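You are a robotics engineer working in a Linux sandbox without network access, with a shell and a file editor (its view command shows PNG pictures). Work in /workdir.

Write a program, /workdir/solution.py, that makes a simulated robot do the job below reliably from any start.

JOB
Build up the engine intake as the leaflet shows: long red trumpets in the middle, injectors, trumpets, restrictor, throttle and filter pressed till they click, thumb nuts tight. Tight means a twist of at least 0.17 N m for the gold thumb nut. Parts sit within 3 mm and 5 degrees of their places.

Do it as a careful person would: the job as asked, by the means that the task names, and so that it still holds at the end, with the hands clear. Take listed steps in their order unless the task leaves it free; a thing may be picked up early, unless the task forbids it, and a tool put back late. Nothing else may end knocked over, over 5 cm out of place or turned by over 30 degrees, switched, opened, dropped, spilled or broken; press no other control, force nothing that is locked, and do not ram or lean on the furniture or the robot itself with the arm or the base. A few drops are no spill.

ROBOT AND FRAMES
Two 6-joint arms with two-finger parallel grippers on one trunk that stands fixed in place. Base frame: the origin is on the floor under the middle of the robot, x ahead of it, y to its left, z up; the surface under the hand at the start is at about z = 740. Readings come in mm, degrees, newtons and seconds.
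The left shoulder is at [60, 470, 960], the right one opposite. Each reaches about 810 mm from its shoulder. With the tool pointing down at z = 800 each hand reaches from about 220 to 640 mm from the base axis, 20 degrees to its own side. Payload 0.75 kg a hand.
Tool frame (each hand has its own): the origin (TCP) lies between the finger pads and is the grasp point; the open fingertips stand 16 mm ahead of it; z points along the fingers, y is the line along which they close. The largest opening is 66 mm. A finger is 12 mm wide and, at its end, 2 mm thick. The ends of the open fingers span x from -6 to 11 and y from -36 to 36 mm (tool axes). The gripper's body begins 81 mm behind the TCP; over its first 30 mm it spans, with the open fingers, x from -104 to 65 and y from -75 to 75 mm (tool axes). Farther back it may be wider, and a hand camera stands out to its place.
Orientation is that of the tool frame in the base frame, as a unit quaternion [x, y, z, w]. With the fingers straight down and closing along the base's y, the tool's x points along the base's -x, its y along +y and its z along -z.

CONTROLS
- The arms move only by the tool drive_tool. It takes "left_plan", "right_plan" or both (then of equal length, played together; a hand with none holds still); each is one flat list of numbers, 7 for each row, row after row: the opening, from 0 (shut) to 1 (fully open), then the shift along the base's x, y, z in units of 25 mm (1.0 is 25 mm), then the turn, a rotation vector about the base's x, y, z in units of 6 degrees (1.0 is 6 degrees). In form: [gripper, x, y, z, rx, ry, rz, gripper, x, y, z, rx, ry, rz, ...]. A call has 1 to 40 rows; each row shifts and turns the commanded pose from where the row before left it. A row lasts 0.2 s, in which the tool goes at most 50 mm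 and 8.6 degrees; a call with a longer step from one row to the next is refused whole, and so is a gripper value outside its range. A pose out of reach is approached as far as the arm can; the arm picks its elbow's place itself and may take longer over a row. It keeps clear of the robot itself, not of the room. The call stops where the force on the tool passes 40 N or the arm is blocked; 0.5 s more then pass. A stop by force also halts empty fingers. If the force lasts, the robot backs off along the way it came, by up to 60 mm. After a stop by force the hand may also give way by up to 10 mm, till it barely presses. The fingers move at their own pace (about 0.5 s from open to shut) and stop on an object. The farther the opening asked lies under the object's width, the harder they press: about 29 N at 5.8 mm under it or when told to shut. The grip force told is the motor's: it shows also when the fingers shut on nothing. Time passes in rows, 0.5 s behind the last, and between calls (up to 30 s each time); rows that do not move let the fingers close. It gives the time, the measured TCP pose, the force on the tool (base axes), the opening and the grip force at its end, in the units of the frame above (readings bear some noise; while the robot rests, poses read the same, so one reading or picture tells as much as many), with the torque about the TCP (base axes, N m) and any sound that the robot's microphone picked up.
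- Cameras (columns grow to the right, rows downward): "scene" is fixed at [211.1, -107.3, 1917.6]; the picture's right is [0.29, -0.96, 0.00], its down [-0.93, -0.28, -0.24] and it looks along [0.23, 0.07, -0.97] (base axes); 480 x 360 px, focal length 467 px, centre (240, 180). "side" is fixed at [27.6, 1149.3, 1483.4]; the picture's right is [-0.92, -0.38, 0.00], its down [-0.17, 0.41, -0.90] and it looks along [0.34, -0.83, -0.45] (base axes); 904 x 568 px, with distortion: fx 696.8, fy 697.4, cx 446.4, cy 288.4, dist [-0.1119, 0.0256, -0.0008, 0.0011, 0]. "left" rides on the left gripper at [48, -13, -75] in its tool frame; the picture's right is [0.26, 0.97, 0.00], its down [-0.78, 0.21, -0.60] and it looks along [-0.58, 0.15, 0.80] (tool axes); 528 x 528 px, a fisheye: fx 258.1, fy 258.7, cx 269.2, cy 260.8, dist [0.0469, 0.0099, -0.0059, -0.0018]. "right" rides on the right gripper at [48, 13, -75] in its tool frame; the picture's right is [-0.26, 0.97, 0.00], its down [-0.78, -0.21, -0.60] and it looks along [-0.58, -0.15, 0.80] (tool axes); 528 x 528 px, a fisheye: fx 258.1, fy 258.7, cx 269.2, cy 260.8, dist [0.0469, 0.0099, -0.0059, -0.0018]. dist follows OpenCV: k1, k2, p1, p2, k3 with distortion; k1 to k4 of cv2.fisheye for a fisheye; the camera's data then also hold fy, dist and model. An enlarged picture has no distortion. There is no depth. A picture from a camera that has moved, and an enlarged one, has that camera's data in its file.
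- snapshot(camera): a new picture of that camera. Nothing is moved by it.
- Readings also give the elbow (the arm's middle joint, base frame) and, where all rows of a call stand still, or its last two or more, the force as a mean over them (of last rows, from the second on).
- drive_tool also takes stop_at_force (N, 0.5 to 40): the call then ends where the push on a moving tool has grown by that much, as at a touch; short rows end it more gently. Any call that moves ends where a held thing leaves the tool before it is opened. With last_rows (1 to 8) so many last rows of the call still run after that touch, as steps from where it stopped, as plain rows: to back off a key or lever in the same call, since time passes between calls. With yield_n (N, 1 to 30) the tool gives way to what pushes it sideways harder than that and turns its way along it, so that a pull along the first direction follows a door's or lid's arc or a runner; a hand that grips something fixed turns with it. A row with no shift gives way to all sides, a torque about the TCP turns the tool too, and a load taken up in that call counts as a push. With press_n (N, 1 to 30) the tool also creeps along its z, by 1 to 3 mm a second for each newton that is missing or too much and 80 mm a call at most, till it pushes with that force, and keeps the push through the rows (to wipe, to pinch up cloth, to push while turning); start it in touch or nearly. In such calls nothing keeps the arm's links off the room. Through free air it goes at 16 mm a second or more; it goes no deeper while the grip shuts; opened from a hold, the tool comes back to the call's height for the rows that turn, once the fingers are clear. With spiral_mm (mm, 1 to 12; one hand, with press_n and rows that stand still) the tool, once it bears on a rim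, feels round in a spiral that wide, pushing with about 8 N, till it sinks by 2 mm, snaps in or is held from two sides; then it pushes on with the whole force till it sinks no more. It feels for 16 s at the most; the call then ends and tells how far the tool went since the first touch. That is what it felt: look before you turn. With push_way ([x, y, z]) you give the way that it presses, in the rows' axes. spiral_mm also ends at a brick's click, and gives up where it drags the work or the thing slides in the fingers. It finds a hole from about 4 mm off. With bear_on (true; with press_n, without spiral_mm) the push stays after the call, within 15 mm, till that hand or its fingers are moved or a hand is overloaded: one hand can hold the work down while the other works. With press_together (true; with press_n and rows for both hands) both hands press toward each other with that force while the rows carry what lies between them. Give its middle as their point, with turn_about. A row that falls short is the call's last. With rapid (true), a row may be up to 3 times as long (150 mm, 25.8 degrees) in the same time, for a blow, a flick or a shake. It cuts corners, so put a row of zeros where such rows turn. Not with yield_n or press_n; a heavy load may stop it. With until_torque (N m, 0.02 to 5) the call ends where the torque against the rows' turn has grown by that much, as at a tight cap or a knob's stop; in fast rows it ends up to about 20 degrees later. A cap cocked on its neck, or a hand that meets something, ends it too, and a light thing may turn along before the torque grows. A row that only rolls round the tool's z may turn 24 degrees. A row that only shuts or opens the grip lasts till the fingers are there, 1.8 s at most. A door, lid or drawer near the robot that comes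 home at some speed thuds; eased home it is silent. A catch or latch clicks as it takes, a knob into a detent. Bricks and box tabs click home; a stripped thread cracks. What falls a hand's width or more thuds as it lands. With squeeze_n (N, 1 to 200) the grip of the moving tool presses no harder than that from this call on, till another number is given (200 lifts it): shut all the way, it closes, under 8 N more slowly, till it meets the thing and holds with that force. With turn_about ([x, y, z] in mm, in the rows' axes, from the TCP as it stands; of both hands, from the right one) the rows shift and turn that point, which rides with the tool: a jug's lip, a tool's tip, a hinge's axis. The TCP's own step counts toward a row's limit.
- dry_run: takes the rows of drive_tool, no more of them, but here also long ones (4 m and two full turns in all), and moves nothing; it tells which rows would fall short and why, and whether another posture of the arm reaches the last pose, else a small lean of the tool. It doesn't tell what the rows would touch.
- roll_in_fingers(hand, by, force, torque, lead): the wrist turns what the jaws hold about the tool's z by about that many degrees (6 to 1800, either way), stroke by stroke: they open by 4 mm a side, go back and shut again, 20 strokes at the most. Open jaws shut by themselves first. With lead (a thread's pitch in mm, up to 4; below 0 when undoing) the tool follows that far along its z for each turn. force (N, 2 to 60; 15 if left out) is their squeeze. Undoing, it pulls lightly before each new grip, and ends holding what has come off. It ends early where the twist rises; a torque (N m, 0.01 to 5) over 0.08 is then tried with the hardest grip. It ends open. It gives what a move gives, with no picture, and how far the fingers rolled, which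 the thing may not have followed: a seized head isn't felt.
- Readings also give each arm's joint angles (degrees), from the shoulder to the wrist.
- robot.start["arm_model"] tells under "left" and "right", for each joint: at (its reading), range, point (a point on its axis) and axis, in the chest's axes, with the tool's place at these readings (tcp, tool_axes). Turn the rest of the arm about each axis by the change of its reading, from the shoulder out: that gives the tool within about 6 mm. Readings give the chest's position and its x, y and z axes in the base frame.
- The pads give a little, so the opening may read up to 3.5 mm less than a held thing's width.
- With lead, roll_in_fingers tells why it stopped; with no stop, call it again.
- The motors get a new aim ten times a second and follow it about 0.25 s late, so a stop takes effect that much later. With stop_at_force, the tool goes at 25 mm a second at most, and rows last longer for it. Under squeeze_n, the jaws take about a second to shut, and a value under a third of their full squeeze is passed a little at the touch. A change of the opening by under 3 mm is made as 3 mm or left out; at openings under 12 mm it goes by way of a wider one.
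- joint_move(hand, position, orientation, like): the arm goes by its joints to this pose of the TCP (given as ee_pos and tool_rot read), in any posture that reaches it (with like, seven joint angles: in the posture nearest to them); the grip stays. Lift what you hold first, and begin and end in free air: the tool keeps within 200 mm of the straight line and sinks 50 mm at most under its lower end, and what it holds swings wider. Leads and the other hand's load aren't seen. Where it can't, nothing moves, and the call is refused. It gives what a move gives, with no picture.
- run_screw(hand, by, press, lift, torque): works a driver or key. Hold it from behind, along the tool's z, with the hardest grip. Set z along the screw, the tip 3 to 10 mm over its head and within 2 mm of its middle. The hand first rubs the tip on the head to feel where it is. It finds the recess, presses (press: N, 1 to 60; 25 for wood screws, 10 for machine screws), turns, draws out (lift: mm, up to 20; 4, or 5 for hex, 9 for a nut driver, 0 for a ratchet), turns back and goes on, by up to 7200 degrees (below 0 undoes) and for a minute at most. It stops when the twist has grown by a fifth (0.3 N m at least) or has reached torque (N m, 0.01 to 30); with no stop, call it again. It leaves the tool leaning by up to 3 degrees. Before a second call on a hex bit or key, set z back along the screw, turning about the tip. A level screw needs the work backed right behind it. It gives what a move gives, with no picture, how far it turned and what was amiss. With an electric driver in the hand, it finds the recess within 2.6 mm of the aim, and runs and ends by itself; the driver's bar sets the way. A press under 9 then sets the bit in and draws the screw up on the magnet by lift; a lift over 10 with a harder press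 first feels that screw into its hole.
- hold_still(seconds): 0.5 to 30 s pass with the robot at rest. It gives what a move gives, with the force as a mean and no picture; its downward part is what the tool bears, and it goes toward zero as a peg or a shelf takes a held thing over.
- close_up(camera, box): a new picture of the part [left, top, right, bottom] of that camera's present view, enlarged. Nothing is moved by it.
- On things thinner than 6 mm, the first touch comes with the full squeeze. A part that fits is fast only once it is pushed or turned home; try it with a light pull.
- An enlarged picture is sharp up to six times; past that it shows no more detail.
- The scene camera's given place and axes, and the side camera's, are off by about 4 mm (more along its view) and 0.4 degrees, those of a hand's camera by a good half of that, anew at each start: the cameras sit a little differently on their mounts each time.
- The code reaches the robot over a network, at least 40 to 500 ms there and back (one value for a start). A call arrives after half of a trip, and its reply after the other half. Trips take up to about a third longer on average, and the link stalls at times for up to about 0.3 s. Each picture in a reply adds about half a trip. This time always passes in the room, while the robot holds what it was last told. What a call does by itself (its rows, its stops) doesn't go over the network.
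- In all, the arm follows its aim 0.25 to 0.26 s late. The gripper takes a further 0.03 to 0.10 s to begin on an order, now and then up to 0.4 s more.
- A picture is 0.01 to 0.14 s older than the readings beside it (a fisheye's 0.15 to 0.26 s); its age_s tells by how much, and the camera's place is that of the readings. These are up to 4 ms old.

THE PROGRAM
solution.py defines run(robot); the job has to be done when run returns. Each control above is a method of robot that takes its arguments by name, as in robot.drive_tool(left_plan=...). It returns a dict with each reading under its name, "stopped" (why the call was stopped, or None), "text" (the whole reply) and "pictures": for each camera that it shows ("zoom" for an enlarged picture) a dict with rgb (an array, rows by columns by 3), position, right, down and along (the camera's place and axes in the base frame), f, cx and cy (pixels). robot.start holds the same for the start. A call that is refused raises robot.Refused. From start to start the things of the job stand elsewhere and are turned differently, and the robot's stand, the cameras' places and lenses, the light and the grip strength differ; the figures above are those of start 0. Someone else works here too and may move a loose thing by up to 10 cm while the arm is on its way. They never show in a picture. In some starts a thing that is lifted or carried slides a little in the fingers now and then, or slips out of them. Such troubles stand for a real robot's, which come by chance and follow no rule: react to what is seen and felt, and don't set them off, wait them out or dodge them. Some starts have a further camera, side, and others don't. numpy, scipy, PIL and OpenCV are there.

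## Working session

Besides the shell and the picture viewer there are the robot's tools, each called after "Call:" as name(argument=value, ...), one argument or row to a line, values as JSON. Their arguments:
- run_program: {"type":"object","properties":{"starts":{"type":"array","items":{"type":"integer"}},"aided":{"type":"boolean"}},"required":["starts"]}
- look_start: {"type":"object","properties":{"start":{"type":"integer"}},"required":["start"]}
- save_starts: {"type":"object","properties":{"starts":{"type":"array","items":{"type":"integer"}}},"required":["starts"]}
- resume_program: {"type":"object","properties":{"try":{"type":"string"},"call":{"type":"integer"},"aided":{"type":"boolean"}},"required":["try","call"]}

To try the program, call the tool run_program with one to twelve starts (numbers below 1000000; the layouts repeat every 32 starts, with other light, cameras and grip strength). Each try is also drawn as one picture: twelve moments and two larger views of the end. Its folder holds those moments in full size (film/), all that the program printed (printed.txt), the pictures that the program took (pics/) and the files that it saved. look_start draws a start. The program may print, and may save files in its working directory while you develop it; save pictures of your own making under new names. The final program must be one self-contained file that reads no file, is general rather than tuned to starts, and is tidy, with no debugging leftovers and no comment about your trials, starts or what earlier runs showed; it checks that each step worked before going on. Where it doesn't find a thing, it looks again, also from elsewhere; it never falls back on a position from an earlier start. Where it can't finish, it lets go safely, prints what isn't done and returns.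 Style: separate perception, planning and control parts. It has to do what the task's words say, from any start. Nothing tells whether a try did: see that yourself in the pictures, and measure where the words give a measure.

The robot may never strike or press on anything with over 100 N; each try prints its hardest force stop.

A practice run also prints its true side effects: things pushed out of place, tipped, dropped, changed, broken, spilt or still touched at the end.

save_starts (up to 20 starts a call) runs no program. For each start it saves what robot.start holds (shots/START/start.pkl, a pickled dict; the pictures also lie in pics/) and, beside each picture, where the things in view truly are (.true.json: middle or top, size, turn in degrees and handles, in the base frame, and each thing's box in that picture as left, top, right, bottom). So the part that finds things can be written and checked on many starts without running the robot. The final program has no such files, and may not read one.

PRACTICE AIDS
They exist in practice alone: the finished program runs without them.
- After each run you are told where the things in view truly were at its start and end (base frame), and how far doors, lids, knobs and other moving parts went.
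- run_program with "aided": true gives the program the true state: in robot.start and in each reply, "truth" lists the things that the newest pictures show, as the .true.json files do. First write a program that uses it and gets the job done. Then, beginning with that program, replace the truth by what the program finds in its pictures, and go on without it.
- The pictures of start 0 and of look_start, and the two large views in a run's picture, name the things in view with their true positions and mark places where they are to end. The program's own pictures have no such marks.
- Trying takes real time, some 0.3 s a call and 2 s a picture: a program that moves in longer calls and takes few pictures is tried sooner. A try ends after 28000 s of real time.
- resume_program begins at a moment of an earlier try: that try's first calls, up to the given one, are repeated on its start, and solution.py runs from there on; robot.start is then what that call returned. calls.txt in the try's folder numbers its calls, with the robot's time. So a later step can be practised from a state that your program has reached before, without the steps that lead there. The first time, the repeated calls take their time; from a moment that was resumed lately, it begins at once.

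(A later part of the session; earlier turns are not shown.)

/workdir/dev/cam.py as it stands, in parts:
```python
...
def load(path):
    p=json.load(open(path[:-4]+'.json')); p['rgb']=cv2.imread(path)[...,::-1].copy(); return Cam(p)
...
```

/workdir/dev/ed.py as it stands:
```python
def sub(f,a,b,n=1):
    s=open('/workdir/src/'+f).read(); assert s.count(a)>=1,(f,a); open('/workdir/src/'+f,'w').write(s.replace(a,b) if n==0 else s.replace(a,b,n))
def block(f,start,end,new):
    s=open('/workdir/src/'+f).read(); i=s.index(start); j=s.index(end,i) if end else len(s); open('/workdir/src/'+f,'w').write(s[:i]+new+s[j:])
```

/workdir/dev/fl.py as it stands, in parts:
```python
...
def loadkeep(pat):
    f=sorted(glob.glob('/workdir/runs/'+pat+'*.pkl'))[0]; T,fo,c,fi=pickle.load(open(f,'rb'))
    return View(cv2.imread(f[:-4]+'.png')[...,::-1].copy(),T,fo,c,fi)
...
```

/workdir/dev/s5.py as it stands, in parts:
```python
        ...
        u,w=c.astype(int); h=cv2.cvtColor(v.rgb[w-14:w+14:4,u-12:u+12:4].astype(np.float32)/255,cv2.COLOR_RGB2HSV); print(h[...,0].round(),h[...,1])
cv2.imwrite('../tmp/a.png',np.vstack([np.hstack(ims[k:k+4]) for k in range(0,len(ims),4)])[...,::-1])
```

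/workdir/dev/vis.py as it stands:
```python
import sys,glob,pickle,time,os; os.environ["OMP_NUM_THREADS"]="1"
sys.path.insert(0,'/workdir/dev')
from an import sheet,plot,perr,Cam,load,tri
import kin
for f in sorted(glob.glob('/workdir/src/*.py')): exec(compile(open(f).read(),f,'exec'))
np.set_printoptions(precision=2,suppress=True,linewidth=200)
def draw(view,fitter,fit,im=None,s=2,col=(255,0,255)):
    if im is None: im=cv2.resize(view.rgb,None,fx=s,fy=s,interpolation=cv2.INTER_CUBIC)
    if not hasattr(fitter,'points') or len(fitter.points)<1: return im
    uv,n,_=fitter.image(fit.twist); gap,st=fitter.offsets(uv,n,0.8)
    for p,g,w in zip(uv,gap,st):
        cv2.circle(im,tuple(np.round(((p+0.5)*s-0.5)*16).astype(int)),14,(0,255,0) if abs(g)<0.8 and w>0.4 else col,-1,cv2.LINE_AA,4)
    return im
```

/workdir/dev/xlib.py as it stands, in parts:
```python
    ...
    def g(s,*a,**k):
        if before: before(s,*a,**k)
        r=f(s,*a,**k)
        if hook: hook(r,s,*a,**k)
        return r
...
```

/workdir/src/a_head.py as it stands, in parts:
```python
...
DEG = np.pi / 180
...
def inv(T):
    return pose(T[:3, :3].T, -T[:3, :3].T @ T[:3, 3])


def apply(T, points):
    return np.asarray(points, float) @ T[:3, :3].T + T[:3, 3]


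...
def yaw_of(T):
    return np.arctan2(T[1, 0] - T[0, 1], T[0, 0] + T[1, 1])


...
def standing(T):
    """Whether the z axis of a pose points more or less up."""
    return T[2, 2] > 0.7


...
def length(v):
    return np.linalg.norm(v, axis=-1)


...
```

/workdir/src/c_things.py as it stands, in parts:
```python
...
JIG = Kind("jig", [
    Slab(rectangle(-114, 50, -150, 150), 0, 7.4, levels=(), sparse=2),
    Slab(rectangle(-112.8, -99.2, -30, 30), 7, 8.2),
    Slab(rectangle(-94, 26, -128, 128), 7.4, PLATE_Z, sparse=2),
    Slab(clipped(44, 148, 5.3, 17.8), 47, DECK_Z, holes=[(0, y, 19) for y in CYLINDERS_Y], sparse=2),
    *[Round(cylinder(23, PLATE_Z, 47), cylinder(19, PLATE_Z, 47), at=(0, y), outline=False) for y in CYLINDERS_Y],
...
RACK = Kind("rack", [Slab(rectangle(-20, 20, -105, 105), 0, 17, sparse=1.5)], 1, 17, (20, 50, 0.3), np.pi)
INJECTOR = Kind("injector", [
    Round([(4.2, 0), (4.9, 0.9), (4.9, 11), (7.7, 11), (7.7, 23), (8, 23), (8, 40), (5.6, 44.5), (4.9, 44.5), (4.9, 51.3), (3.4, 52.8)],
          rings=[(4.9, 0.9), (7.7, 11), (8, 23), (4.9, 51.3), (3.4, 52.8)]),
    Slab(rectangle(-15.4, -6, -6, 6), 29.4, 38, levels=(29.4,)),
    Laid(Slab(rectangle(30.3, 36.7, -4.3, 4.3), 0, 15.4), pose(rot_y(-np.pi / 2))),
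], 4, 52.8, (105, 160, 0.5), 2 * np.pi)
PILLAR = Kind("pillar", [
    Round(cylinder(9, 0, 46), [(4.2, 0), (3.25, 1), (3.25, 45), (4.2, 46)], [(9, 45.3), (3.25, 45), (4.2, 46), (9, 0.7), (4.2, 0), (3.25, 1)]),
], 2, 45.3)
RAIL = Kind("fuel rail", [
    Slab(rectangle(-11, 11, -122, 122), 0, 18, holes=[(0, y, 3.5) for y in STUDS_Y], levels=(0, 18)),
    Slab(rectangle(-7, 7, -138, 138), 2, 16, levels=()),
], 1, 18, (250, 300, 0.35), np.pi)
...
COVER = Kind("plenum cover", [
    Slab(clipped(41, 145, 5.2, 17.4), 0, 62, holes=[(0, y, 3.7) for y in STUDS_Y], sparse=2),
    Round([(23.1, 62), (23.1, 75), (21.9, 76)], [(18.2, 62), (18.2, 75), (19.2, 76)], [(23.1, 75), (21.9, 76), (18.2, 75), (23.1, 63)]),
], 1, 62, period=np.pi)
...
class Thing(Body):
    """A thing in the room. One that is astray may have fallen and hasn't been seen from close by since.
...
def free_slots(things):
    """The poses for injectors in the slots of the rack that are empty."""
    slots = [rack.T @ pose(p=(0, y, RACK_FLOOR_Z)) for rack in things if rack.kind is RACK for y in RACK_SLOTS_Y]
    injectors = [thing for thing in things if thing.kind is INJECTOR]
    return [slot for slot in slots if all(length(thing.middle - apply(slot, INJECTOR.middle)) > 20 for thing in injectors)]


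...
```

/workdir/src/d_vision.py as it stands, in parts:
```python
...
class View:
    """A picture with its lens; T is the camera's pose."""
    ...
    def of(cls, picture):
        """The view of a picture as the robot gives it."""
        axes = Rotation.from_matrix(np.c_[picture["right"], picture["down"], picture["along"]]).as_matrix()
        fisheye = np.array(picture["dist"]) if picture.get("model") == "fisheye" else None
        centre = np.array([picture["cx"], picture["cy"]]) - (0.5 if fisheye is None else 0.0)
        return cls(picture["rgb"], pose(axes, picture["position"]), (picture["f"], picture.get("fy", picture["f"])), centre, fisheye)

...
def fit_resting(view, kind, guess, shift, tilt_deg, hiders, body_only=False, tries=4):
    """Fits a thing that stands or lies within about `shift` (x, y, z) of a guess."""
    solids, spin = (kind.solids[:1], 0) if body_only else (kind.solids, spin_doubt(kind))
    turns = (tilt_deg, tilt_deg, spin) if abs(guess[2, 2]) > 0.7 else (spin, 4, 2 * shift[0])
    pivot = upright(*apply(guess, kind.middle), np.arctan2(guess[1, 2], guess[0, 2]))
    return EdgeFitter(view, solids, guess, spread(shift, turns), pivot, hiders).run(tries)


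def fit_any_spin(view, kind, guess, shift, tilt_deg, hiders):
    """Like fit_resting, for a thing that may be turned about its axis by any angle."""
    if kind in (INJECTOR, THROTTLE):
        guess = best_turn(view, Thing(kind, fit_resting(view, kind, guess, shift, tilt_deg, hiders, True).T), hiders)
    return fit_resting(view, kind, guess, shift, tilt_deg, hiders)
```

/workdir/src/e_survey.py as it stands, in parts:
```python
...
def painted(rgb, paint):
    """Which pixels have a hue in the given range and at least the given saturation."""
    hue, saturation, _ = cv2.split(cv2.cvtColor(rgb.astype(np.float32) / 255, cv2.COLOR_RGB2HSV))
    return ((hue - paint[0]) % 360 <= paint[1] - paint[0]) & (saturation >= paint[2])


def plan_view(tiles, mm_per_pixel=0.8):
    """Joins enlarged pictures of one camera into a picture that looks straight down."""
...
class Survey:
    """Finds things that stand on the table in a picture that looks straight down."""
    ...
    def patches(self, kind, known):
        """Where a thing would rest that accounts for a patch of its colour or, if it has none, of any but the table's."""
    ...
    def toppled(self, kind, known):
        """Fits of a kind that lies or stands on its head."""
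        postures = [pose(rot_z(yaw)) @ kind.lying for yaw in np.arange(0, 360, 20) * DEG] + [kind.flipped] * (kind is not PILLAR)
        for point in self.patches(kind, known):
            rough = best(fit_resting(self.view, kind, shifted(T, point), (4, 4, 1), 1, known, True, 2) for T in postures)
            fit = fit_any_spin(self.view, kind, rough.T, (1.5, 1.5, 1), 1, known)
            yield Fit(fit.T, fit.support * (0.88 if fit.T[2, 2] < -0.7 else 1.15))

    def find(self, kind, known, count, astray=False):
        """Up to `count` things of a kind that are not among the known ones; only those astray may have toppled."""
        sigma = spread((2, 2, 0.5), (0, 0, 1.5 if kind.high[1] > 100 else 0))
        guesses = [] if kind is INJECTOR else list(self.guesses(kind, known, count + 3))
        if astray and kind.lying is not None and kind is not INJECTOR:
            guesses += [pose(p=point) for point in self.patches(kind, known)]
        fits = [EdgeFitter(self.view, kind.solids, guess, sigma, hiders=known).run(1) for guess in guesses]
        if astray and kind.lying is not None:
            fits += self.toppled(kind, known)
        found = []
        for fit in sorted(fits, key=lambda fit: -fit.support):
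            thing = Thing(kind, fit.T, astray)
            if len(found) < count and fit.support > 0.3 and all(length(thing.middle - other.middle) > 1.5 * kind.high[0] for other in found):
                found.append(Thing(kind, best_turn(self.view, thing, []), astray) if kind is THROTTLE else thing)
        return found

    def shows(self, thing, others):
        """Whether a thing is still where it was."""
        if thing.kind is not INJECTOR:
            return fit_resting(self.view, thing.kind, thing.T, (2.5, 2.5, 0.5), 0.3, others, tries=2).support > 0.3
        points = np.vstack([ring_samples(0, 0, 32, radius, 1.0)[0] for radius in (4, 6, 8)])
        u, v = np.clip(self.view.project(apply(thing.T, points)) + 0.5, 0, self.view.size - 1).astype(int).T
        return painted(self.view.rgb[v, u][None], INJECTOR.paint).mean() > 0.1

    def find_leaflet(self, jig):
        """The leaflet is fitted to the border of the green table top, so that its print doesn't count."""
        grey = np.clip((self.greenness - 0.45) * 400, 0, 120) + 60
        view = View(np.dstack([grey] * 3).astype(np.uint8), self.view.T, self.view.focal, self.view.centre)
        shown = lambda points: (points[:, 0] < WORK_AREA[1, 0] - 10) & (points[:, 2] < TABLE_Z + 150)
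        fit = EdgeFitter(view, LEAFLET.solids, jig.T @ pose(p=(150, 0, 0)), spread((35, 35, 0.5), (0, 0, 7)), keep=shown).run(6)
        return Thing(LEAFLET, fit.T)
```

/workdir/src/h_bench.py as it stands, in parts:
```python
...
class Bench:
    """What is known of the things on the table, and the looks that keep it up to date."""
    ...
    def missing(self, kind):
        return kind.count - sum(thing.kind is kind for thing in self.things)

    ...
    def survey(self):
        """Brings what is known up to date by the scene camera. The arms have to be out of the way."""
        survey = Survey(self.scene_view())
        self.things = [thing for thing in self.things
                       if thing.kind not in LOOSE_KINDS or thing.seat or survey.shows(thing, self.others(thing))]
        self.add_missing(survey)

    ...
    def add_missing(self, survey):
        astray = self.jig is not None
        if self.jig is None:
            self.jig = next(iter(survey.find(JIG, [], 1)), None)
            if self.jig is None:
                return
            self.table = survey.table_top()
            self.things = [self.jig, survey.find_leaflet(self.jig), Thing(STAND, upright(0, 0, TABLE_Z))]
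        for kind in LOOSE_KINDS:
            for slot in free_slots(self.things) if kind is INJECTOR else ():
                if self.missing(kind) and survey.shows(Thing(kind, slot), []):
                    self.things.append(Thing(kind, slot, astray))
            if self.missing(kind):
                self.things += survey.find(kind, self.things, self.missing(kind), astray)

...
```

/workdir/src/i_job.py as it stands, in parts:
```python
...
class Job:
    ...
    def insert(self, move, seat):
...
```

```bash
cd /workdir; cat dev/hooks.py dev/xlib.py dev/x8.py dev/x13.py dev/s6.py dev/ed.py dev/st.py dev/lg.sh
```

```text
# ---------------- development hooks (never part of the final program)
import pickle, time, os, sys, traceback
np.set_printoptions(precision=2, suppress=True, linewidth=200)
class Spy:
    def __init__(s, robot, first=0):
        s._r=robot; s.start=robot.start; s.Refused=robot.Refused; s.n=first; s.clock=0; s.log=[]; s.out=open('log.txt','w'); s.fits=0; s.t0=time.time()
    def __getattr__(s, name):
        f=getattr(s._r,name)
        def call(**kw):
            s.n+=1
            r=f(**kw); s.clock=r.get('clock',s.clock)
            s.log.append((s.n,name,kw,{k:v for k,v in r.items() if k!='pictures'}))
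            extra=[l.replace('tool went since the first touch','went') for l in r['text'].split('\n') if not l.startswith(('left','right','clock','chest','stopped','stops so'))] if name not in('snapshot','close_up') else []
            if r.get('stopped') or extra: say('  !',name if name!='drive_tool' else '',{k:v for k,v in kw.items() if 'plan' not in k and k!='push_way'},(r.get('stopped') or '').replace('the commanded pose is now the measured one','CMD=MEAS').replace('it sank and bears again, or is held from two sides','SANK').replace('stopped in ',''),extra)
            return r
        return call
SPY=None
def say(*a):
    print('%4d %6.1f'%(SPY.n,SPY.clock),*a,file=SPY.out,flush=True)
def picture(view,fitter=None,fit=None,s=1):
    im=cv2.resize(view.rgb,None,fx=s,fy=s,interpolation=cv2.INTER_CUBIC)
    if fitter is not None and len(getattr(fitter,'points',()))>0:
        uv,n,_=fitter.image(fit.twist); gap,st=fitter.offsets(uv,n,0.8)
        for p,g,w in zip(uv,gap,st):
            cv2.circle(im,tuple(np.round(((p+0.5)*s-0.5)*16).astype(int)),12,(0,255,0) if abs(g)<0.8 and w>0.4 else (255,0,255),-1,cv2.LINE_AA,4)
    return im
_run=EdgeFitter.run
def _spy_run(self,*a,**k):
    t=time.time(); f=_run(self,*a,**k)
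    if self.view.T[2,3]<1500:
        name=next((k.name for k in ALL_KINDS if k.solids is self.solids or k.solids[0] is getattr(self.solids[0],'solid',self.solids[0])),'mix').replace(' ','_')
        SPY.fits+=1; os.makedirs('fits',exist_ok=True); tag='fits/%04d_%03d_%s'%(SPY.n,SPY.fits,name)
        cv2.imwrite(tag+'.jpg',picture(self.view,self,f)[...,::-1])
        dump_fit(tag,self,f,name)
        say('  fit',name,'sup %.2f n %d'%(f.support,f.count),f.twist/spread(1,1),'%.1fs'%(time.time()-t))
    return f
def dump_fit(tag,F,f,name):
    v=F.view
    pickle.dump(dict(rgb=cv2.imencode('.png',v.rgb)[1],T=v.T,focal=v.focal,centre=v.centre,fisheye=v.fisheye,name=name,guess=F.guess,sigma=F.sigma,pivot=F.pivot,fit=f.T,step=F.step,
        hiders=[(h.kind.name,h.T) if hasattr(h,'kind') else ([s.corners for s in h.solids if hasattr(s,'corners')],h.T) for h in F.hiders]),open(tag+'.pkl','wb'))
EdgeFitter.run=_spy_run
ALL_KINDS=[v for v in list(globals().values()) if isinstance(v,Kind)]
def plain(o):
    if isinstance(o,Kind): return ('KIND',o.name)
    return None
class _P(pickle.Pickler):
    def persistent_id(s,o):
        if isinstance(o,Kind): return 'K:'+o.name
        if isinstance(o,Spy): return 'robot'
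        if isinstance(o,type) and globals().get(o.__name__) is o and o.__module__==Kind.__module__: return 'C:'+o.__name__
        for k in ALL_KINDS:
            if o is k.solids: return 'S:'+k.name
class _U(pickle.Unpickler):
    def persistent_load(s,p):
        if p=='robot': return SPY
        if p[0]=='C': return globals()[p[2:]]
        k=next(k for k in ALL_KINDS if k.name==p[2:]); return k if p[0]=='K' else k.solids
def checkpoint(job,name):
    SPY.hold_still(seconds=0.5)
    _P(open('cp_%s.pkl'%name,'wb')).dump((SPY.n,job,FIRST)); say('CHECKPOINT',name)
def restore(path):
    global FIRST
    n,job,FIRST=_U(open(path,'rb')).load(); SPY.n=n; r=SPY.start; SPY.start=FIRST
    for a in job.arms: a.take(r)
    return job
def run(robot):
    global SPY,FIRST
    SPY=Spy(robot); FIRST=robot.start
    try: main(SPY)
    except Exception: say(traceback.format_exc()); print(traceback.format_exc()[-900:])
    finally: pickle.dump(SPY.log,open('calls.pkl','wb')); print('real %.0fs'%(time.time()-SPY.t0))
def keep(view,name):
    os.makedirs('keep',exist_ok=True); cv2.imwrite('keep/%04d_%s.png'%(SPY.n,name),view.rgb[...,::-1])
    pickle.dump((view.T,view.focal,view.centre,view.fisheye),open('keep/%04d_%s.pkl'%(SPY.n,name),'wb'))
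def side_zoom(X,half,name):
    p=SPY.start['pictures'].get('side')
    if p is None: return
    v=View.of(p); P=apply(inv(v.T),X); x=P[:2]/P[2]; r2=x@x; uv=x*(1+p['dist'][0]*r2+p['dist'][1]*r2*r2)*v.focal+v.centre; h=half*v.focal[0]/P[2]
    keep(View.of(SPY.close_up(camera='side',box=[float(a) for a in (uv[0]-h,uv[1]-h*.63,uv[0]+h,uv[1]+h*.63)])['pictures']['zoom']),name)
JOB=None; SEAT=None
def state(arm,tag=''):
    T=arm.tool; say(tag,arm.name[0],'pinch',apply(inv(JOB.bench.jig.T),apply(T,PINCH)).round(1),'h %.0f l %.0f'%(heading_of(T)/DEG,lean_of(T)/DEG),'F',arm.force.round(),'Mz',arm.moment[2],'open',arm.opening)
def rel(T,seat):
    D=inv(JOB.bench.jig.T@seat.T)@T; return np.r_[D[:3,3],D[0,2]/DEG,D[1,2]/DEG,wrap(yaw_of(D),seat.kind.period or 7)/DEG*bool(seat.kind.period)].round(1)
def where(arm,seat,tag):
    say(tag,'off',rel(arm.tool@arm.in_tool,seat),'F',arm.force.round(),'open',arm.opening)
def truth(name,near=None):
    r=SPY.log[-1][3].get('truth')
    if r is None: return ''
    r=r['things'] if isinstance(r,dict) else r
    L=[t for t in r if name in t['name']]
    if near is not None and L: L=[min(L,key=lambda t:length(np.array(t['centre'])-near))]
    return ['T %s z%s yaw %s tilt %s'%(t['centre'][:2],t.get('foot_top_z'),t.get('yaw'),t.get('tilt')) for t in L]
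TRUE_NAME={'fuel rail':'fuel rail','thumb nut':'nut','short trumpet':'short','long trumpet':'long','plenum cover':'cover','air filter':'filter'}
def true_of(thing,T=None): return truth(TRUE_NAME.get(thing.kind.name,thing.kind.name),apply(thing.T if T is None else T,(0,0,thing.kind.height/2)))
def after(cls,name,hook,before=None):
    f=getattr(cls,name)
    def g(s,*a,**k):
        if before: before(s,*a,**k)
        r=f(s,*a,**k)
        if hook: hook(r,s,*a,**k)
        return r
    setattr(cls,name,g)
def _seat(s,seat):
    global SEAT,JOB
    SEAT=seat; JOB=s; say('=====',seat.kind.name,seat.T[:3,3])
def _mis(self,*a):
    Exception.__init__(self,*a); say('MISHAP',*a); print(SPY.n,'MISHAP',*a)
Mishap.__init__=_mis
after(Job,'install',None,_seat)
after(Planner,'next_move',lambda m,s,*a: say('PLAN','%.1f'%m.cost,*((m.arm.name,'lean %.0f pick %.0f place %.0f l%.0f r%.0f h%.0f %s'%(lean_of(m.pick)/DEG,heading_of(m.pick)/DEG,heading_of(m.place)/DEG,lean_of(m.place)/DEG,roll_of(m.pick)/DEG,m.grip.height,'final' if m.final else 'relay'),m.thing.T[:2,3].round(),m.goal[:3,3].round()) if m.arm else ())))
after(Job,'hover',lambda g,s,m,seat:(say('goal',rel(g,seat)) if seat.host else 0))
after(Arm,'dip',None,lambda arm,*a,**k: where(arm,SEAT,'hover') if arm.load and arm.load.seat else state(arm,'hover'))
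after(Job,'aim',lambda r,s,arm,*a: where(arm,SEAT,'AIM %s'%r) if arm.load.seat else say('AIM',r))
after(Arm,'settle',lambda r,arm,*a,**k: None if r else say('UNSETTLED',(arm.q/DEG).round()))
after(Job,'stroke',lambda r,s,*a: (say('stroke',r,' '.join(SEG)),SEG.clear()))
SEG=[]
after(Job,'lower',lambda r,s,arm,goal,*a:where(arm,SEAT,'low %s'%r) if arm.load.seat else say('down',arm.offset(goal).round(1)))
after(Arm,'push',lambda r,arm,force,*a,**k: (where(arm,SEAT,'push %d'%force) if arm.load else state(arm,'PUSH %d'%force)) if force else None)
after(Bench,'find_load',lambda r,s,arm,*a:say('load',twist_of(inv(pose(p=PINCH))@arm.in_tool@pose(p=(0,0,arm.grip.height)))[:3].round(1),'tilt %.1f'%(tilt_of(arm.load.T)/DEG),'open',arm.opening,*true_of(arm.load)))
after(Bench,'inspect',lambda f,s,arm,thing,*a: say('SEEN',thing.kind.name,'%.2f'%f.support,rel(f.T,thing.seat),'y%.1f'%(yaw_of(f.T)/DEG),*true_of(thing,f.T)) if thing.seat else None)
after(Bench,'add_missing',lambda r,s,v: say('SURVEY',{k.name[:5]:len(s.loose(k)) for k in LOOSE_KINDS},[(t.kind.name,t.middle.round(),t.T[:3,2]) for t in s.things if t.astray]))
after(Arm,'swing',lambda r,arm,point,*a,**k: SEG.append('[%.2f %.1f z%.1f o%.1f%s]'%(arm.moment[2],length((apply(arm.tool,PINCH)-point)[:2]),apply(arm.tool,PINCH)[2]-point[2],arm.opening,'' if r else ' STOP')) if k else None)
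_ps=plan_strokes
def plan_strokes(*a):
    r=_ps(*a); say('STROKES',r[0].name,np.array(r[1:])/DEG); return r
def steps(job,first=0,last=10):
    global JOB
    JOB=job
    try:
        for name,seats in LEAFLET_STEPS[first:last]:
            job.do_step(name,seats); checkpoint(job,name.replace(' ','_'))
    except Trouble as t: say('TROUBLE',t); print('TROUBLE',t)
    job.empty_hands(); print('done',len(job.done),'clock',SPY.clock)
_pp=plan_press
def plan_press(*a):
    r=_pp(*a); say('PRESSPLAN',r[0].name,round(heading_of(r[1])/DEG),round(lean_of(r[1])/DEG)); return r
def main(robot):
    job=Job(robot); job.prepare(); checkpoint(job,'cal'); steps(job)
def lay(job,thing,posture,rng):
    P=job.planner(); kind=thing.kind
    for limits in (UTMOST,):
        opts=[]
        for arm in job.arms:
            for grip in [GRIPS[kind]]+[g for g in SPARE_GRIPS.get(kind,[]) if not g.roll]:
                if np.isinf(P.stances(arm,thing,grip,thing.T,PICK_LIFT,limits)[1].min()): continue
                pl=P.resting_places(thing,(arm,),posture)
                for k in rng.permutation(len(pl))[:8]: opts.append(P.transfer(arm,thing,grip,thing.T,pl[k],PICK_LIFT,limits))
    m=cheapest(opts)
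    if m.arm is None: say('no way',kind.name); return
    say('LAY',kind.name,m.arm.name,'lean',round(lean_of(m.pick)/DEG),round(lean_of(m.place)/DEG),'roll',round(roll_of(m.pick)/DEG),round(roll_of(m.place)/DEG),m.goal[:3,3],m.goal[:3,2])
    if job.pick(m): job.put_down(m.arm,m.goal,m.place); say('laid',*true_of(thing))
def drop(job,thing,rng):
    P=job.planner(); kind=thing.kind
    m=cheapest(P.transfer(arm,thing,GRIPS[kind],thing.T,shifted(thing.T,0.1*UP),PICK_LIFT) for arm in job.arms)
    if m.arm is None or not job.pick(m): return
    a=m.arm; T=a.tool; l=lean_of(T); l2=l-rng.uniform(35,60)*DEG
    a.slide(hand_pose(apply(T,PINCH)+5*UP,heading_of(T),l2),20); a.load=None; a.set_jaws(66); a.rise(30); say('dropped',kind.name,*true_of(thing))
def main(robot):
    global JOB,SEAT
    start=int(os.getcwd().split('start')[-1]); rng=np.random.default_rng(start)
    job=JOB=Job(robot); job.prepare(); checkpoint(job,'cal'); b=job.bench
    for kind,n in ((INJECTOR,1),(SHORT,0),(LONG,0),(LONG,1),(RESTRICTOR,0),(THROTTLE,0),(FILTER,0),(PILLAR,0),(NUT,0),(NUT,1)):
        try:
            thing=b.loose(kind)[n]
            if start%2: drop(job,thing,rng)
            else:
                lay(job,thing,kind.lying,rng)
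                if (kind,n) in ((LONG,1),(NUT,1)) or kind in (RESTRICTOR,FILTER,THROTTLE) and rng.random()<0.4: lay(job,thing,kind.flipped,rng)
        except Mishap:
            try: job.empty_hands()
            except Mishap: job.empty_hands()
    job.empty_hands(); keep(b.scene_view(),'plan'); checkpoint(job,'laid')
    pickle.dump([(t.kind.name,t.T) for t in b.things],open('believed.pkl','wb'))
from fl import *
for r in sys.argv[1:]:
    v=loadkeep(r+'/keep/*plan'); S=Survey(v); b=Bench(None); t0=time.time()
    b.jig=S.find(JIG,[],1)[0]; b.things=[b.jig,S.find_leaflet(b.jig)]
    b.add_missing(S); print(r,'%.0fs'%(time.time()-t0),[k.name for k in LOOSE_KINDS if b.missing(k)], [t.kind.name for t in b.things[2:] if not S.shows(t,b.others(t))])
    im=v.rgb.copy()
    for t in b.things[2:]:
        F=EdgeFitter(v,t.solids,t.T,np.ones(6),step=1.5); F.sample(np.zeros(6)); draw(v,F,Fit(t.T),im,1)
        cv2.putText(im,t.kind.name[:3]+(' U' if standing(t.T) else ' F' if t.T[2,2]<-.7 else ' L'),tuple(v.project(t.middle).astype(int)+(10,-25)),0,.55,(255,255,0),1,cv2.LINE_AA)
        if abs(t.T[2,2])<.7: cv2.arrowedLine(im,tuple(v.project(t.T[:3,3]).astype(int)),tuple(v.project(apply(t.T,(0,0,t.kind.height))).astype(int)),(0,255,255),1)
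    cv2.imwrite('../tmp/%s.png'%r,im[200:760,330:1430,::-1])
def sub(f,a,b,n=1):
    s=open('/workdir/src/'+f).read(); assert s.count(a)>=1,(f,a); open('/workdir/src/'+f,'w').write(s.replace(a,b) if n==0 else s.replace(a,b,n))
def block(f,start,end,new):
    s=open('/workdir/src/'+f).read(); i=s.index(start); j=s.index(end,i) if end else len(s); open('/workdir/src/'+f,'w').write(s[:i]+new+s[j:])
import sys,re,glob
# summary of presses / pecks per part for runs
for f in sorted(glob.glob('/workdir/runs/%s_start*/log.txt'%sys.argv[1])):
    print(f.split('/')[-2]); line=''; last=''
    for l in open(f):
        if ' fit ' in l: continue
        w=l.split()
        if len(w)<3: continue
        if w[2]=='=====':
            if line: print('  ',line)
            line='%s %s:'%(w[0],w[3][:5]); strokes=0
        elif w[2]=='PLAN' and len(w)>6: line+=' %s%s'%(w[4][0],w[6])
        elif w[2]=='AIM': line+=' +' if w[3]=='True' else ' -'
        elif w[2] in('push','PUSH') and int(w[3])>=8: line+=' %s%s'%(w[2][0],w[3])
        elif 'snap' in l: line+=' *'
        elif w[2]=='UNSETTLED': line+=' U'
        elif w[2]=='MISHAP': line+=' <%s>'%' '.join(w[-3:])
        elif w[2]=='stroke': line+='!' if w[3]=='True' else '.'
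        elif w[2]=='STROKES': line+=' S%s%s '%(w[3][0],re.findall(r'[\d.]+',l.split('[')[1])[0])
        if 'passed its limit' in l: line+=' F'
    print('  ',line)
#!/bin/bash
# lg.sh run start a b [pattern]
grep -v ' fit ' /workdir/runs/$1_start$2/log.txt | awk -v a=$3 -v b=$4 '$1>=a && $1<=b' | grep -E "${5:-.}" | sed -E 's/^ *([0-9]+) +[0-9.]+ /\1 /; s/ +/ /g; s/\[ /[/g; s/\.0([],  ])/\1/g; s/ \(the readings are from after the stop\)//; s/the force on the tool passed its limit at/FORCE/' | cut -c1-150
```

```bash
cd /workdir/dev; cat fl.py | head -30; cat > i1.py <<'E'
from fl import *
ims=[]
for r in ('../runs/030_start32','../runs/030_start35','../runs/030_start41','../runs/030_start38'):
    try: v=loadkeep(r+'/keep/*plan')
    except Exception as e: print(r,e); continue
    S=Survey(v); b=Bench(None)
    b.jig=S.find(JIG,[],1)[0]; b.things=[b.jig,S.find_leaflet(b.jig)]
    rack=S.find(RACK,b.things,1)[0]
    m=np.uint8(painted(S.colours,(105,160,0.5))); m2=np.uint8(painted(S.colours,(105,160,0.42)))
    im=v.rgb[::2,::2].copy(); a=im.copy(); a[m2>0]=(255,255,0); a[m>0]=(255,0,0)
    ims.append(np.hstack([im[100:380,165:715],a[100:380,165:715]]))
    h,s,_=cv2.split(cv2.cvtColor(S.colours.astype(np.float32)/255,cv2.COLOR_RGB2HSV))
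    print(r,np.median(h[S.table>0]),np.median(s[S.table>0]))
cv2.imwrite('../tmp/a.png',np.vstack(ims)[...,::-1])
E
python i1.py
```

```text
from vis import *
KINDS={k.name.replace(' ','_'):k for k in list(globals().values()) if isinstance(k,Kind)}
def loadfit(pat):
    f=sorted(glob.glob('/workdir/runs/'+pat+'*.pkl'))[0]; d=pickle.load(open(f,'rb'))
    d['view']=View(cv2.imdecode(d['rgb'],1),d['T'],d['focal'],d['centre'],d['fisheye'])
    d['hiders']=[Thing(KINDS[a.replace(' ','_')],T) if isinstance(a,str) else Body([Hull(c) for c in a],T) for a,T in d['hiders']]
    return d
def loadkeep(pat):
    f=sorted(glob.glob('/workdir/runs/'+pat+'*.pkl'))[0]; T,fo,c,fi=pickle.load(open(f,'rb'))
    return View(cv2.imread(f[:-4]+'.png')[...,::-1].copy(),T,fo,c,fi)
def profile(v,T,z0,z1,R,s=8,solids=None,gamma=0.7):
    e=apply(inv(T),v.T[:3,3]); d=np.array([-e[0],-e[1],0]); d/=length(d); u=np.array([d[1],-d[0],0])
    U,V=np.meshgrid(np.arange(-R*s,R*s+1)/s,np.arange(z1*s,z0*s-1,-1)/s)
    uv=v.project(apply(T,U[...,None]*u+V[...,None]*UP)).astype(np.float32)
    im=cv2.remap(v.rgb,uv,None,cv2.INTER_CUBIC); im=(255*(im/255.)**gamma).astype(np.uint8); g=im.copy()
    for r in range(-R//5*5+5,R+1,5): cv2.line(g,((r+R)*s,0),((r+R)*s,2000),(255,255,255)); cv2.putText(im,str(r),((r+R)*s-8,12),0,.4,(255,255,0)) if r%10==0 else 0
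    for z in range(z0//5*5+5,z1,5): cv2.line(g,(0,(z1-z)*s),(2000,(z1-z)*s),(255,255,255)); cv2.putText(im,str(z),(0,(z1-z)*s),0,.4,(255,255,0)) if z%10==0 else 0
    im=cv2.addWeighted(im,.75,g,.25,0)
    if solids:
        F=EdgeFitter(v,solids,T,np.ones(6),step=0.7)
        if F.sample(np.zeros(6)):
            P=F.points; t=-(e@d)/((P-e)@d); Q=e+(P-e)*t[:,None]
            for a,b in zip(Q@u,Q[:,2]): cv2.circle(im,(int((a+R)*s*16),int((z1-b)*s*16)),10,(255,0,255),-1,cv2.LINE_AA,4)
    return im
../runs/030_start32 74.545494 0.23357663
../runs/030_start35 86.666725 0.17391299
../runs/030_start41 84.00005 0.20999992
../runs/030_start38 list index out of range
```

View /workdir/tmp/a.png

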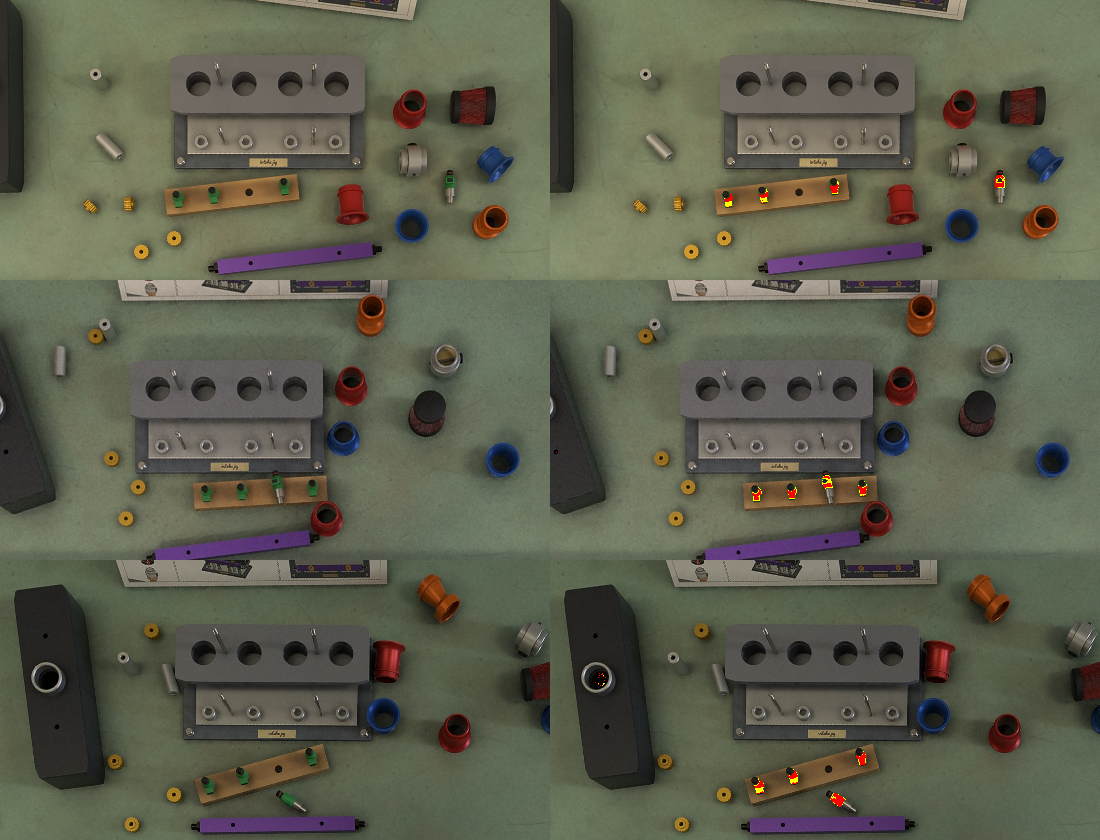

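```bash
cd /workdir/dev; sed -i 's/\], 4, 52.8, (105, 160, 0.5), 2 \* np.pi)/], 4, 52.8, (105, 160, 0.42), 2 * np.pi)/' ../src/c_things.py; cat > i2.py <<'E'
from fl import *
for r in ('../runs/030_start32','../runs/030_start35','../runs/030_start41'):
    v=loadkeep(r+'/keep/*plan')
    S=Survey(v); b=Bench(None)
    b.jig=S.find(JIG,[],1)[0]; b.things=[b.jig,S.find_leaflet(b.jig)]
    b.things+=S.find(RAIL,b.things,1)+S.find(RACK,b.things,1)+S.find(COVER,b.things,1)
    for f in S.toppled(INJECTOR,b.things): print(r[-2:],'%.2f'%f.support,apply(f.T,INJECTOR.middle).round(),f.T[:3,2].round(2))
    for s in free_slots(b.things): print('   slot',s[:3,3].round(),S.shows(Thing(INJECTOR,s),[]),'%.2f'%fit_any_spin(v,INJECTOR,s,(1.5,1.5,1),1,b.things).support)
E
python i2.py
```

```text
32 0.51 [ 411. -331.  748.] [1.   0.02 0.03]
32 0.46 [385.  95. 783.] [-0. -0. -1.]
   slot [407. -67. 747.] True 0.62
   slot [401. -12. 747.] False 0.17
   slot [394.  43. 747.] True 0.59
   slot [388.  97. 747.] True 0.62
35 0.53 [370. -66. 765.] [0.99 0.17 0.05]
35 0.46 [357.  43. 783.] [-0. -0. -1.]
   slot [ 370. -121.  747.] True 0.56
   slot [366. -66. 747.] True 0.19
   slot [363. -11. 747.] True 0.60
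   slot [360.  44. 747.] True 0.58
41 0.41 [332. -65. 748.] [ 0.55  0.83 -0.02]
41 0.40 [349.  56. 782.] [-0.  0. -1.]
41 0.47 [364.   4. 782.] [ 0.  0. -1.]
41 0.45 [ 393. -101.  782.] [ 0.   -0.01 -1.  ]
   slot [ 396. -100.  746.] True 0.63
   slot [381. -47. 746.] False 0.15
   slot [367.   6. 746.] True 0.65
   slot [352.  59. 746.] True 0.63
```

```bash
cd /workdir/dev; cat s5.py | head -20; ls ../runs/029_start12/keep ../runs/007_start0 | head; ls ../runs/*/keep/*plan*.png | wc -l
```

```text
from fl import *
def postures(kind):
    return [pose(rot_z(y))@kind.lying for y in np.arange(0,360,30)*DEG]
ims=[]
for r,kind,p in (('030_start32',SHORT,(446,-398)),('030_start32',PILLAR,(476,211)),('030_start32',INJECTOR,(412,-330)),('030_start41',INJECTOR,(335,-61)),('030_start41',PILLAR,(527,128)),('030_start35',PILLAR,(575,281))):
    v=loadkeep(r+'/keep/*plan'); P0=pose(p=(*p,740)); c=v.project(np.array([*p,750.]))
    for tries in (1,4):
        b=best(*[fit_resting(v,kind,P0@P,(4,4,1),1,[],True,tries) for P in postures(kind)])
        F=EdgeFitter(v,kind.solids,b.T,np.ones(6)); F.sample(np.zeros(6)); im=draw(v,F,Fit(b.T),None,4)
        ims.append(cv2.getRectSubPix(im,(320,320),tuple(map(float,c*4)))); print(kind.name,tries,'%.2f'%b.support,b.count,b.T[:3,3],b.T[:3,2])
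    if kind is INJECTOR:
        u,w=c.astype(int); h=cv2.cvtColor(v.rgb[w-14:w+14:4,u-12:u+12:4].astype(np.float32)/255,cv2.COLOR_RGB2HSV); print(h[...,0].round(),h[...,1])
cv2.imwrite('../tmp/a.png',np.vstack([np.hstack(ims[k:k+4]) for k in range(0,len(ims),4)])[...,::-1])
../runs/007_start0:
calls.txt
film
film.png
log.pkl
pics
printed.txt
solution.py

../runs/029_start12/keep:
7
```

```bash
cd /workdir/dev; grep -l "log.pkl" *.py | head; sed -n 1,14p s3.py; ls ../runs/*/keep/*plan*.png; ls ../runs/029_start12 ../tmp/*.pkl | head -40
```

```text
exp_base.py
mos.py
prof.py
t1.py
t2.py
t3.py
t5.py
t6.py
t7.py
t8.py
from fl import *
def postures(kind):
    return [np.eye(4),kind.flipped]+[pose(rot_z(y))@kind.lying for y in np.arange(0,360,30)*DEG]
for r in sys.argv[1:]:
    v=loadkeep(r+'/keep/*plan'); S=Survey(v); jig=S.find(JIG,[],1)[0]; known=[jig,S.find_leaflet(jig)]
    for k in (RAIL,RACK,COVER): known+=S.find(k,known,1)
    print(r)
    for kind in (SHORT,LONG,RESTRICTOR,NUT,FILTER,THROTTLE,PILLAR):
        sigma=spread((2,2,.5),0)
        print(' ',kind.name,[('%.2f'%EdgeFitter(v,kind.solids,g,sigma,hiders=known).run(1).support,*g[:2,3].round().astype(int).tolist()) for g in S.guesses(kind,known,kind.count+2)])
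../runs/029_start12/keep/0020_plan.png
../runs/029_start13/keep/0018_plan.png
../runs/029_start14/keep/0018_plan.png
../runs/029_start15/keep/0020_plan.png
../runs/030_start32/keep/0267_plan.png
../runs/030_start35/keep/0142_plan.png
../runs/030_start41/keep/0164_plan.png
../tmp/cal0.pkl
../tmp/cal0b.pkl
../tmp/lay0.pkl
../tmp/lay1.pkl
../tmp/lay10.pkl
../tmp/lay11.pkl
../tmp/lay12.pkl
../tmp/lay13.pkl
../tmp/lay14.pkl
../tmp/lay15.pkl
../tmp/lay2.pkl
../tmp/lay3.pkl
../tmp/lay4.pkl
../tmp/lay5.pkl
../tmp/lay6.pkl
../tmp/lay7.pkl
../tmp/lay8.pkl
../tmp/lay9.pkl
../tmp/ref.pkl

../runs/029_start12:
calls.pkl
calls.txt
film
film.png
keep
lay.pkl
log.txt
pics
printed.txt
solution.py
table.pkl
```

```bash
cd /workdir/dev; cat mos.py | head -30; grep -n "def " vis.py; grep -l "007_start" *.py
```

```text
from vis import *
def mosaic(i):
    L=pickle.load(open(f'/workdir/runs/007_start{i}/log.pkl','rb'))
    T=[d['pictures']['zoom'] for d in L if d['tag']=='tile']
    p=dict(T[0]); p['rgb']=np.vstack([np.hstack([t['rgb'] for t in T[3*r:3*r+3]]) for r in range(3)])
    return p,L
def top(v,z,x0=200,x1=800,y0=-560,y1=600,s=1):
    X,Y=np.meshgrid(np.arange(x1,x0,-s),np.arange(y1,y0,-s),indexing='ij')
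    uv=v.project(np.dstack([X,Y,0*X+z])).astype(np.float32)
    return cv2.remap(v.rgb,uv,None,cv2.INTER_LINEAR)
if __name__=='__main__':
    ims=[]
    for i in range(12):
        p,L=mosaic(i); ims.append(top(View(p),770))
    sheet(ims,3,'/workdir/tmp/a.png',0.55)
7:def draw(view,fitter,fit,im=None,s=2,col=(255,0,255)):
mos.py
prof.py
```

```bash
cd /workdir/dev; cat > i3.py <<'E'
from fl import *
def planof(i):
    if i>=12: return loadkeep('029_start%d/keep/*plan'%i)
    L=pickle.load(open(f'/workdir/runs/007_start{i}/log.pkl','rb'))
    return plan_view([View.of(d['pictures']['zoom']) for d in L if d['tag']=='tile'])
if __name__=='__main__':
  for i in range(16):
    v=planof(i); S=Survey(v); b=Bench(None)
    b.jig=S.find(JIG,[],1)[0]; b.things=[b.jig,S.find_leaflet(b.jig)]
    b.things+=S.find(RAIL,b.things,1); b.things+=S.find(RACK,b.things,1); t0=time.time()
    fs=[(fit_any_spin(v,INJECTOR,s,(1.5,1.5,1),1,b.things),fit_resting(v,INJECTOR,s,(2.5,2.5,.5),.3,b.things,tries=2),s) for s in free_slots(b.things)]
    print(i,' '.join('%.2f/%.2f(%+.0f)'%(f.support,g.support,yaw_of(inv(s)@f.T)/DEG) for f,g,s in fs),'%.0fs'%(time.time()-t0), len(list(S.patches(INJECTOR,b.things+[Thing(INJECTOR,s) for s in free_slots(b.things)]))))
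E
python i3.py
```

```text
0 0.65/0.66(-1) 0.63/0.62(-1) 0.61/0.59(-3) 0.54/0.60(-3) 2s 0
1 0.55/0.54(-3) 0.42/0.44(-4) 0.47/0.48(-3) 0.55/0.56(-3) 2s 0
2 0.61/0.61(-4) 0.43/0.48(-43) 0.61/0.58(-6) 0.57/0.58(-4) 2s 0
3 0.58/0.59(-1) 0.49/0.49(-3) 0.57/0.59(-5) 0.60/0.60(-4) 2s 0
4 0.54/0.59(-2) 0.47/0.48(-3) 0.53/0.53(-3) 0.54/0.55(-3) 2s 0
5 0.44/0.60(+172) 0.75/0.72(+2) 0.76/0.75(+0) 0.76/0.76(+0) 2s 0
6 0.55/0.53(-3) 0.50/0.48(-4) 0.53/0.52(-4) 0.57/0.55(-4) 2s 0
7 0.70/0.70(+0) 0.70/0.74(-4) 0.79/0.78(+0) 0.78/0.77(-3) 2s 0
8 0.59/0.61(-2) 0.63/0.63(+1) 0.62/0.60(-2) 0.60/0.59(-0) 2s 0
9 0.59/0.64(+2) 0.64/0.64(-0) 0.61/0.61(+0) 0.57/0.59(-2) 2s 0
10 0.42/0.53(+171) 0.61/0.68(+159) 0.60/0.68(+160) 0.69/0.69(+2) 2s 0
11 0.63/0.63(-4) 0.58/0.57(-3) 0.59/0.56(-2) 0.59/0.60(-3) 2s 0
12 0.65/0.65(-1) 0.61/0.62(-0) 0.63/0.64(-4) 0.65/0.65(-5) 2s 0
13 0.70/0.69(+0) 0.69/0.73(+3) 0.73/0.73(+2) 0.73/0.72(-0) 2s 0
14 0.57/0.59(-5) 0.54/0.54(-6) 0.52/0.52(-4) 0.58/0.59(-4) 2s 0
15 0.58/0.56(-3) 0.58/0.55(-5) 0.58/0.56(-5) 0.59/0.58(-3) 2s 0
```

```bash
cd /workdir; cat > tmp/e.py <<'E'
import sys; sys.path.insert(0,'/workdir/dev')
from ed import *
block('e_survey.py','        if thing.kind is not INJECTOR:\n            return fit_resting','    def find_leaflet','''        return fit_resting(self.view, thing.kind, thing.T, (2.5, 2.5, 0.5), 0.3, others, tries=2).support > 0.3

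''')
sub('h_bench.py','survey.shows(Thing(kind, slot), [])','survey.shows(Thing(kind, slot), self.things)')
E
python tmp/e.py; cd dev; python s6.py 030_start32 030_start35 030_start41; python sh.py 1 1 ../tmp/030_start32.png ../tmp/030_start35.png
```

```text
030_start32 53s [] []
030_start35 49s [] []
030_start41 51s [] []
2 (1056, 1037, 3)
```

View /workdir/tmp/a.png

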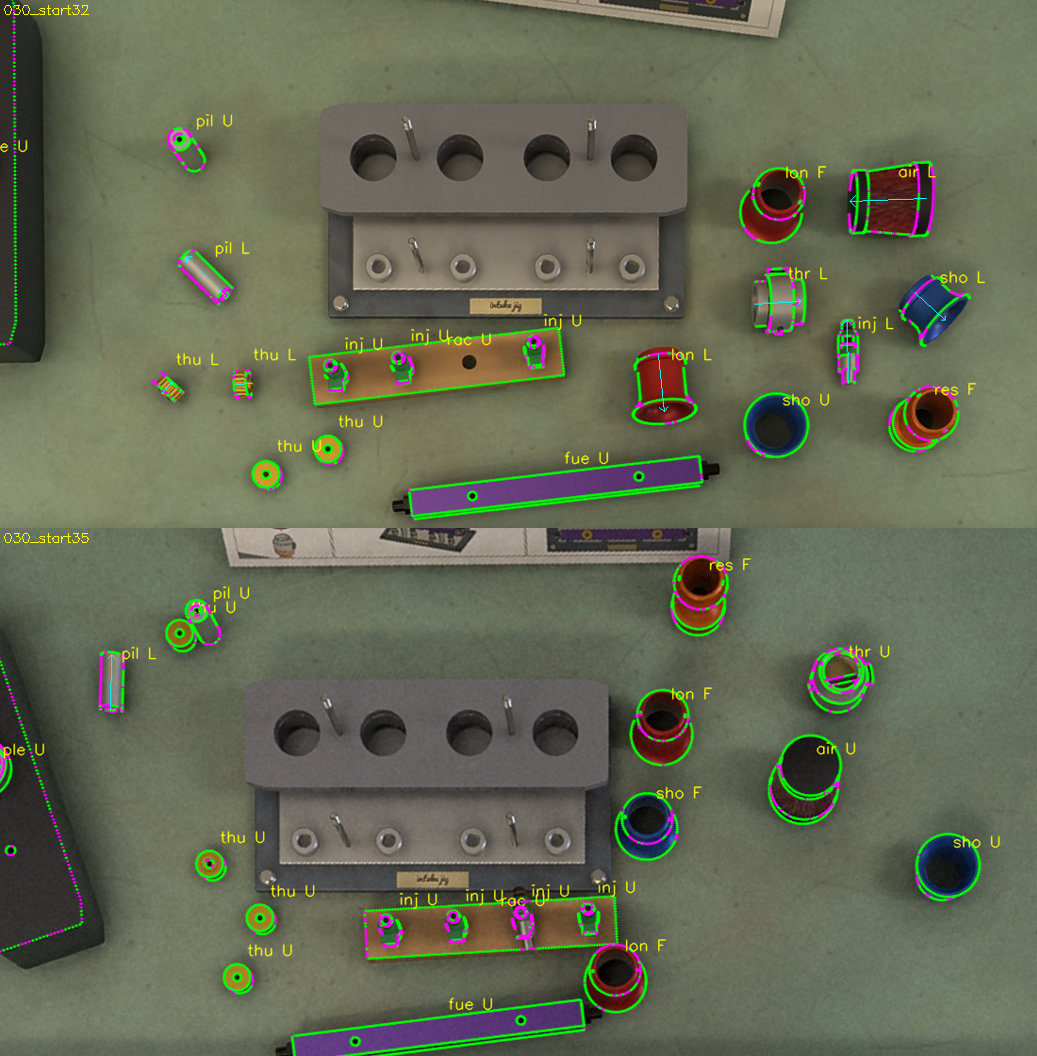

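```bash
cd /workdir; cat > tmp/e.py <<'E'
import sys; sys.path.insert(0,'/workdir/dev')
from ed import *
sub('e_survey.py','guesses = [] if kind is INJECTOR else','guesses = free_slots(known) if kind is INJECTOR else')
sub('e_survey.py','[kind.flipped] * (kind is not PILLAR)','[kind.flipped] * (kind not in (PILLAR, INJECTOR))')
sub('h_bench.py','''            for slot in free_slots(self.things) if kind is INJECTOR else ():
                if self.missing(kind) and survey.shows(Thing(kind, slot), self.things):
                    self.things.append(Thing(kind, slot, astray))
''','')
E
python tmp/e.py; cd dev; cat > i4.py <<'E'
from i3 import *
for i in [*range(16),'030_start32','030_start35','030_start41']:
    v=planof(i) if isinstance(i,int) else loadkeep(i+'/keep/*plan'); S=Survey(v); b=Bench(None)
    b.jig=S.find(JIG,[],1)[0]; b.things=[b.jig,S.find_leaflet(b.jig)]
    b.things+=S.find(RAIL,b.things,1); b.things+=S.find(RACK,b.things,1); sl=free_slots(b.things)
    for astray in ((False,True) if i in (1,2,4,6) else (False,) if isinstance(i,int) else (True,)):
        print(i,astray,[('%.1f'%min(length(t.T[:3,3]-s[:3,3]) for s in sl),standing(t.T)) for t in S.find(INJECTOR,b.things,4,astray)])
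E
python i4.py | sed 's/np.//g; s/True_/T/g'
```

```text
0 False [('0.5', T), ('0.5', T), ('0.2', T), ('0.1', T)]
1 False [('0.3', T), ('0.2', T), ('0.1', T), ('0.1', T)]
1 True [('0.3', T), ('0.2', T), ('0.1', T), ('0.1', T)]
2 False [('0.2', T), ('0.5', T), ('0.2', T), ('0.2', T)]
2 True [('0.2', T), ('0.5', T), ('0.2', T), ('0.2', T)]
3 False [('0.4', T), ('0.3', T), ('0.4', T), ('0.4', T)]
4 False [('0.7', T), ('0.2', T), ('0.5', T), ('0.6', T)]
4 True [('0.7', T), ('0.2', T), ('0.5', T), ('0.6', T)]
5 False [('0.1', T), ('0.2', T), ('0.3', T), ('0.4', T)]
6 False [('0.2', T), ('0.4', T), ('0.1', T), ('0.2', T)]
6 True [('0.2', T), ('0.4', T), ('0.1', T), ('0.2', T)]
7 False [('0.5', T), ('0.3', T), ('0.5', T), ('0.6', T)]
8 False [('0.6', T), ('0.8', T), ('0.5', T), ('0.2', T)]
9 False [('0.6', T), ('0.4', T), ('0.5', T), ('0.5', T)]
10 False [('0.4', T), ('0.4', T), ('0.4', T), ('0.4', T)]
11 False [('0.6', T), ('0.4', T), ('0.3', T), ('0.6', T)]
12 False [('0.1', T), ('0.5', T), ('0.1', T), ('0.4', T)]
13 False [('0.5', T), ('1.1', T), ('0.8', T), ('0.5', T)]
14 False [('0.6', T), ('0.3', T), ('0.6', T), ('0.2', T)]
15 False [('0.3', T), ('1.3', T), ('0.6', T), ('0.9', T)]
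030_start32 True [('0.3', T), ('0.8', T), ('0.6', T), ('265.4', False_)]
030_start35 True [('0.6', T), ('0.6', T), ('1.1', T), ('28.9', False_)]
030_start41 True [('0.2', T), ('0.4', T), ('0.2', T), ('75.3', False_)]
```

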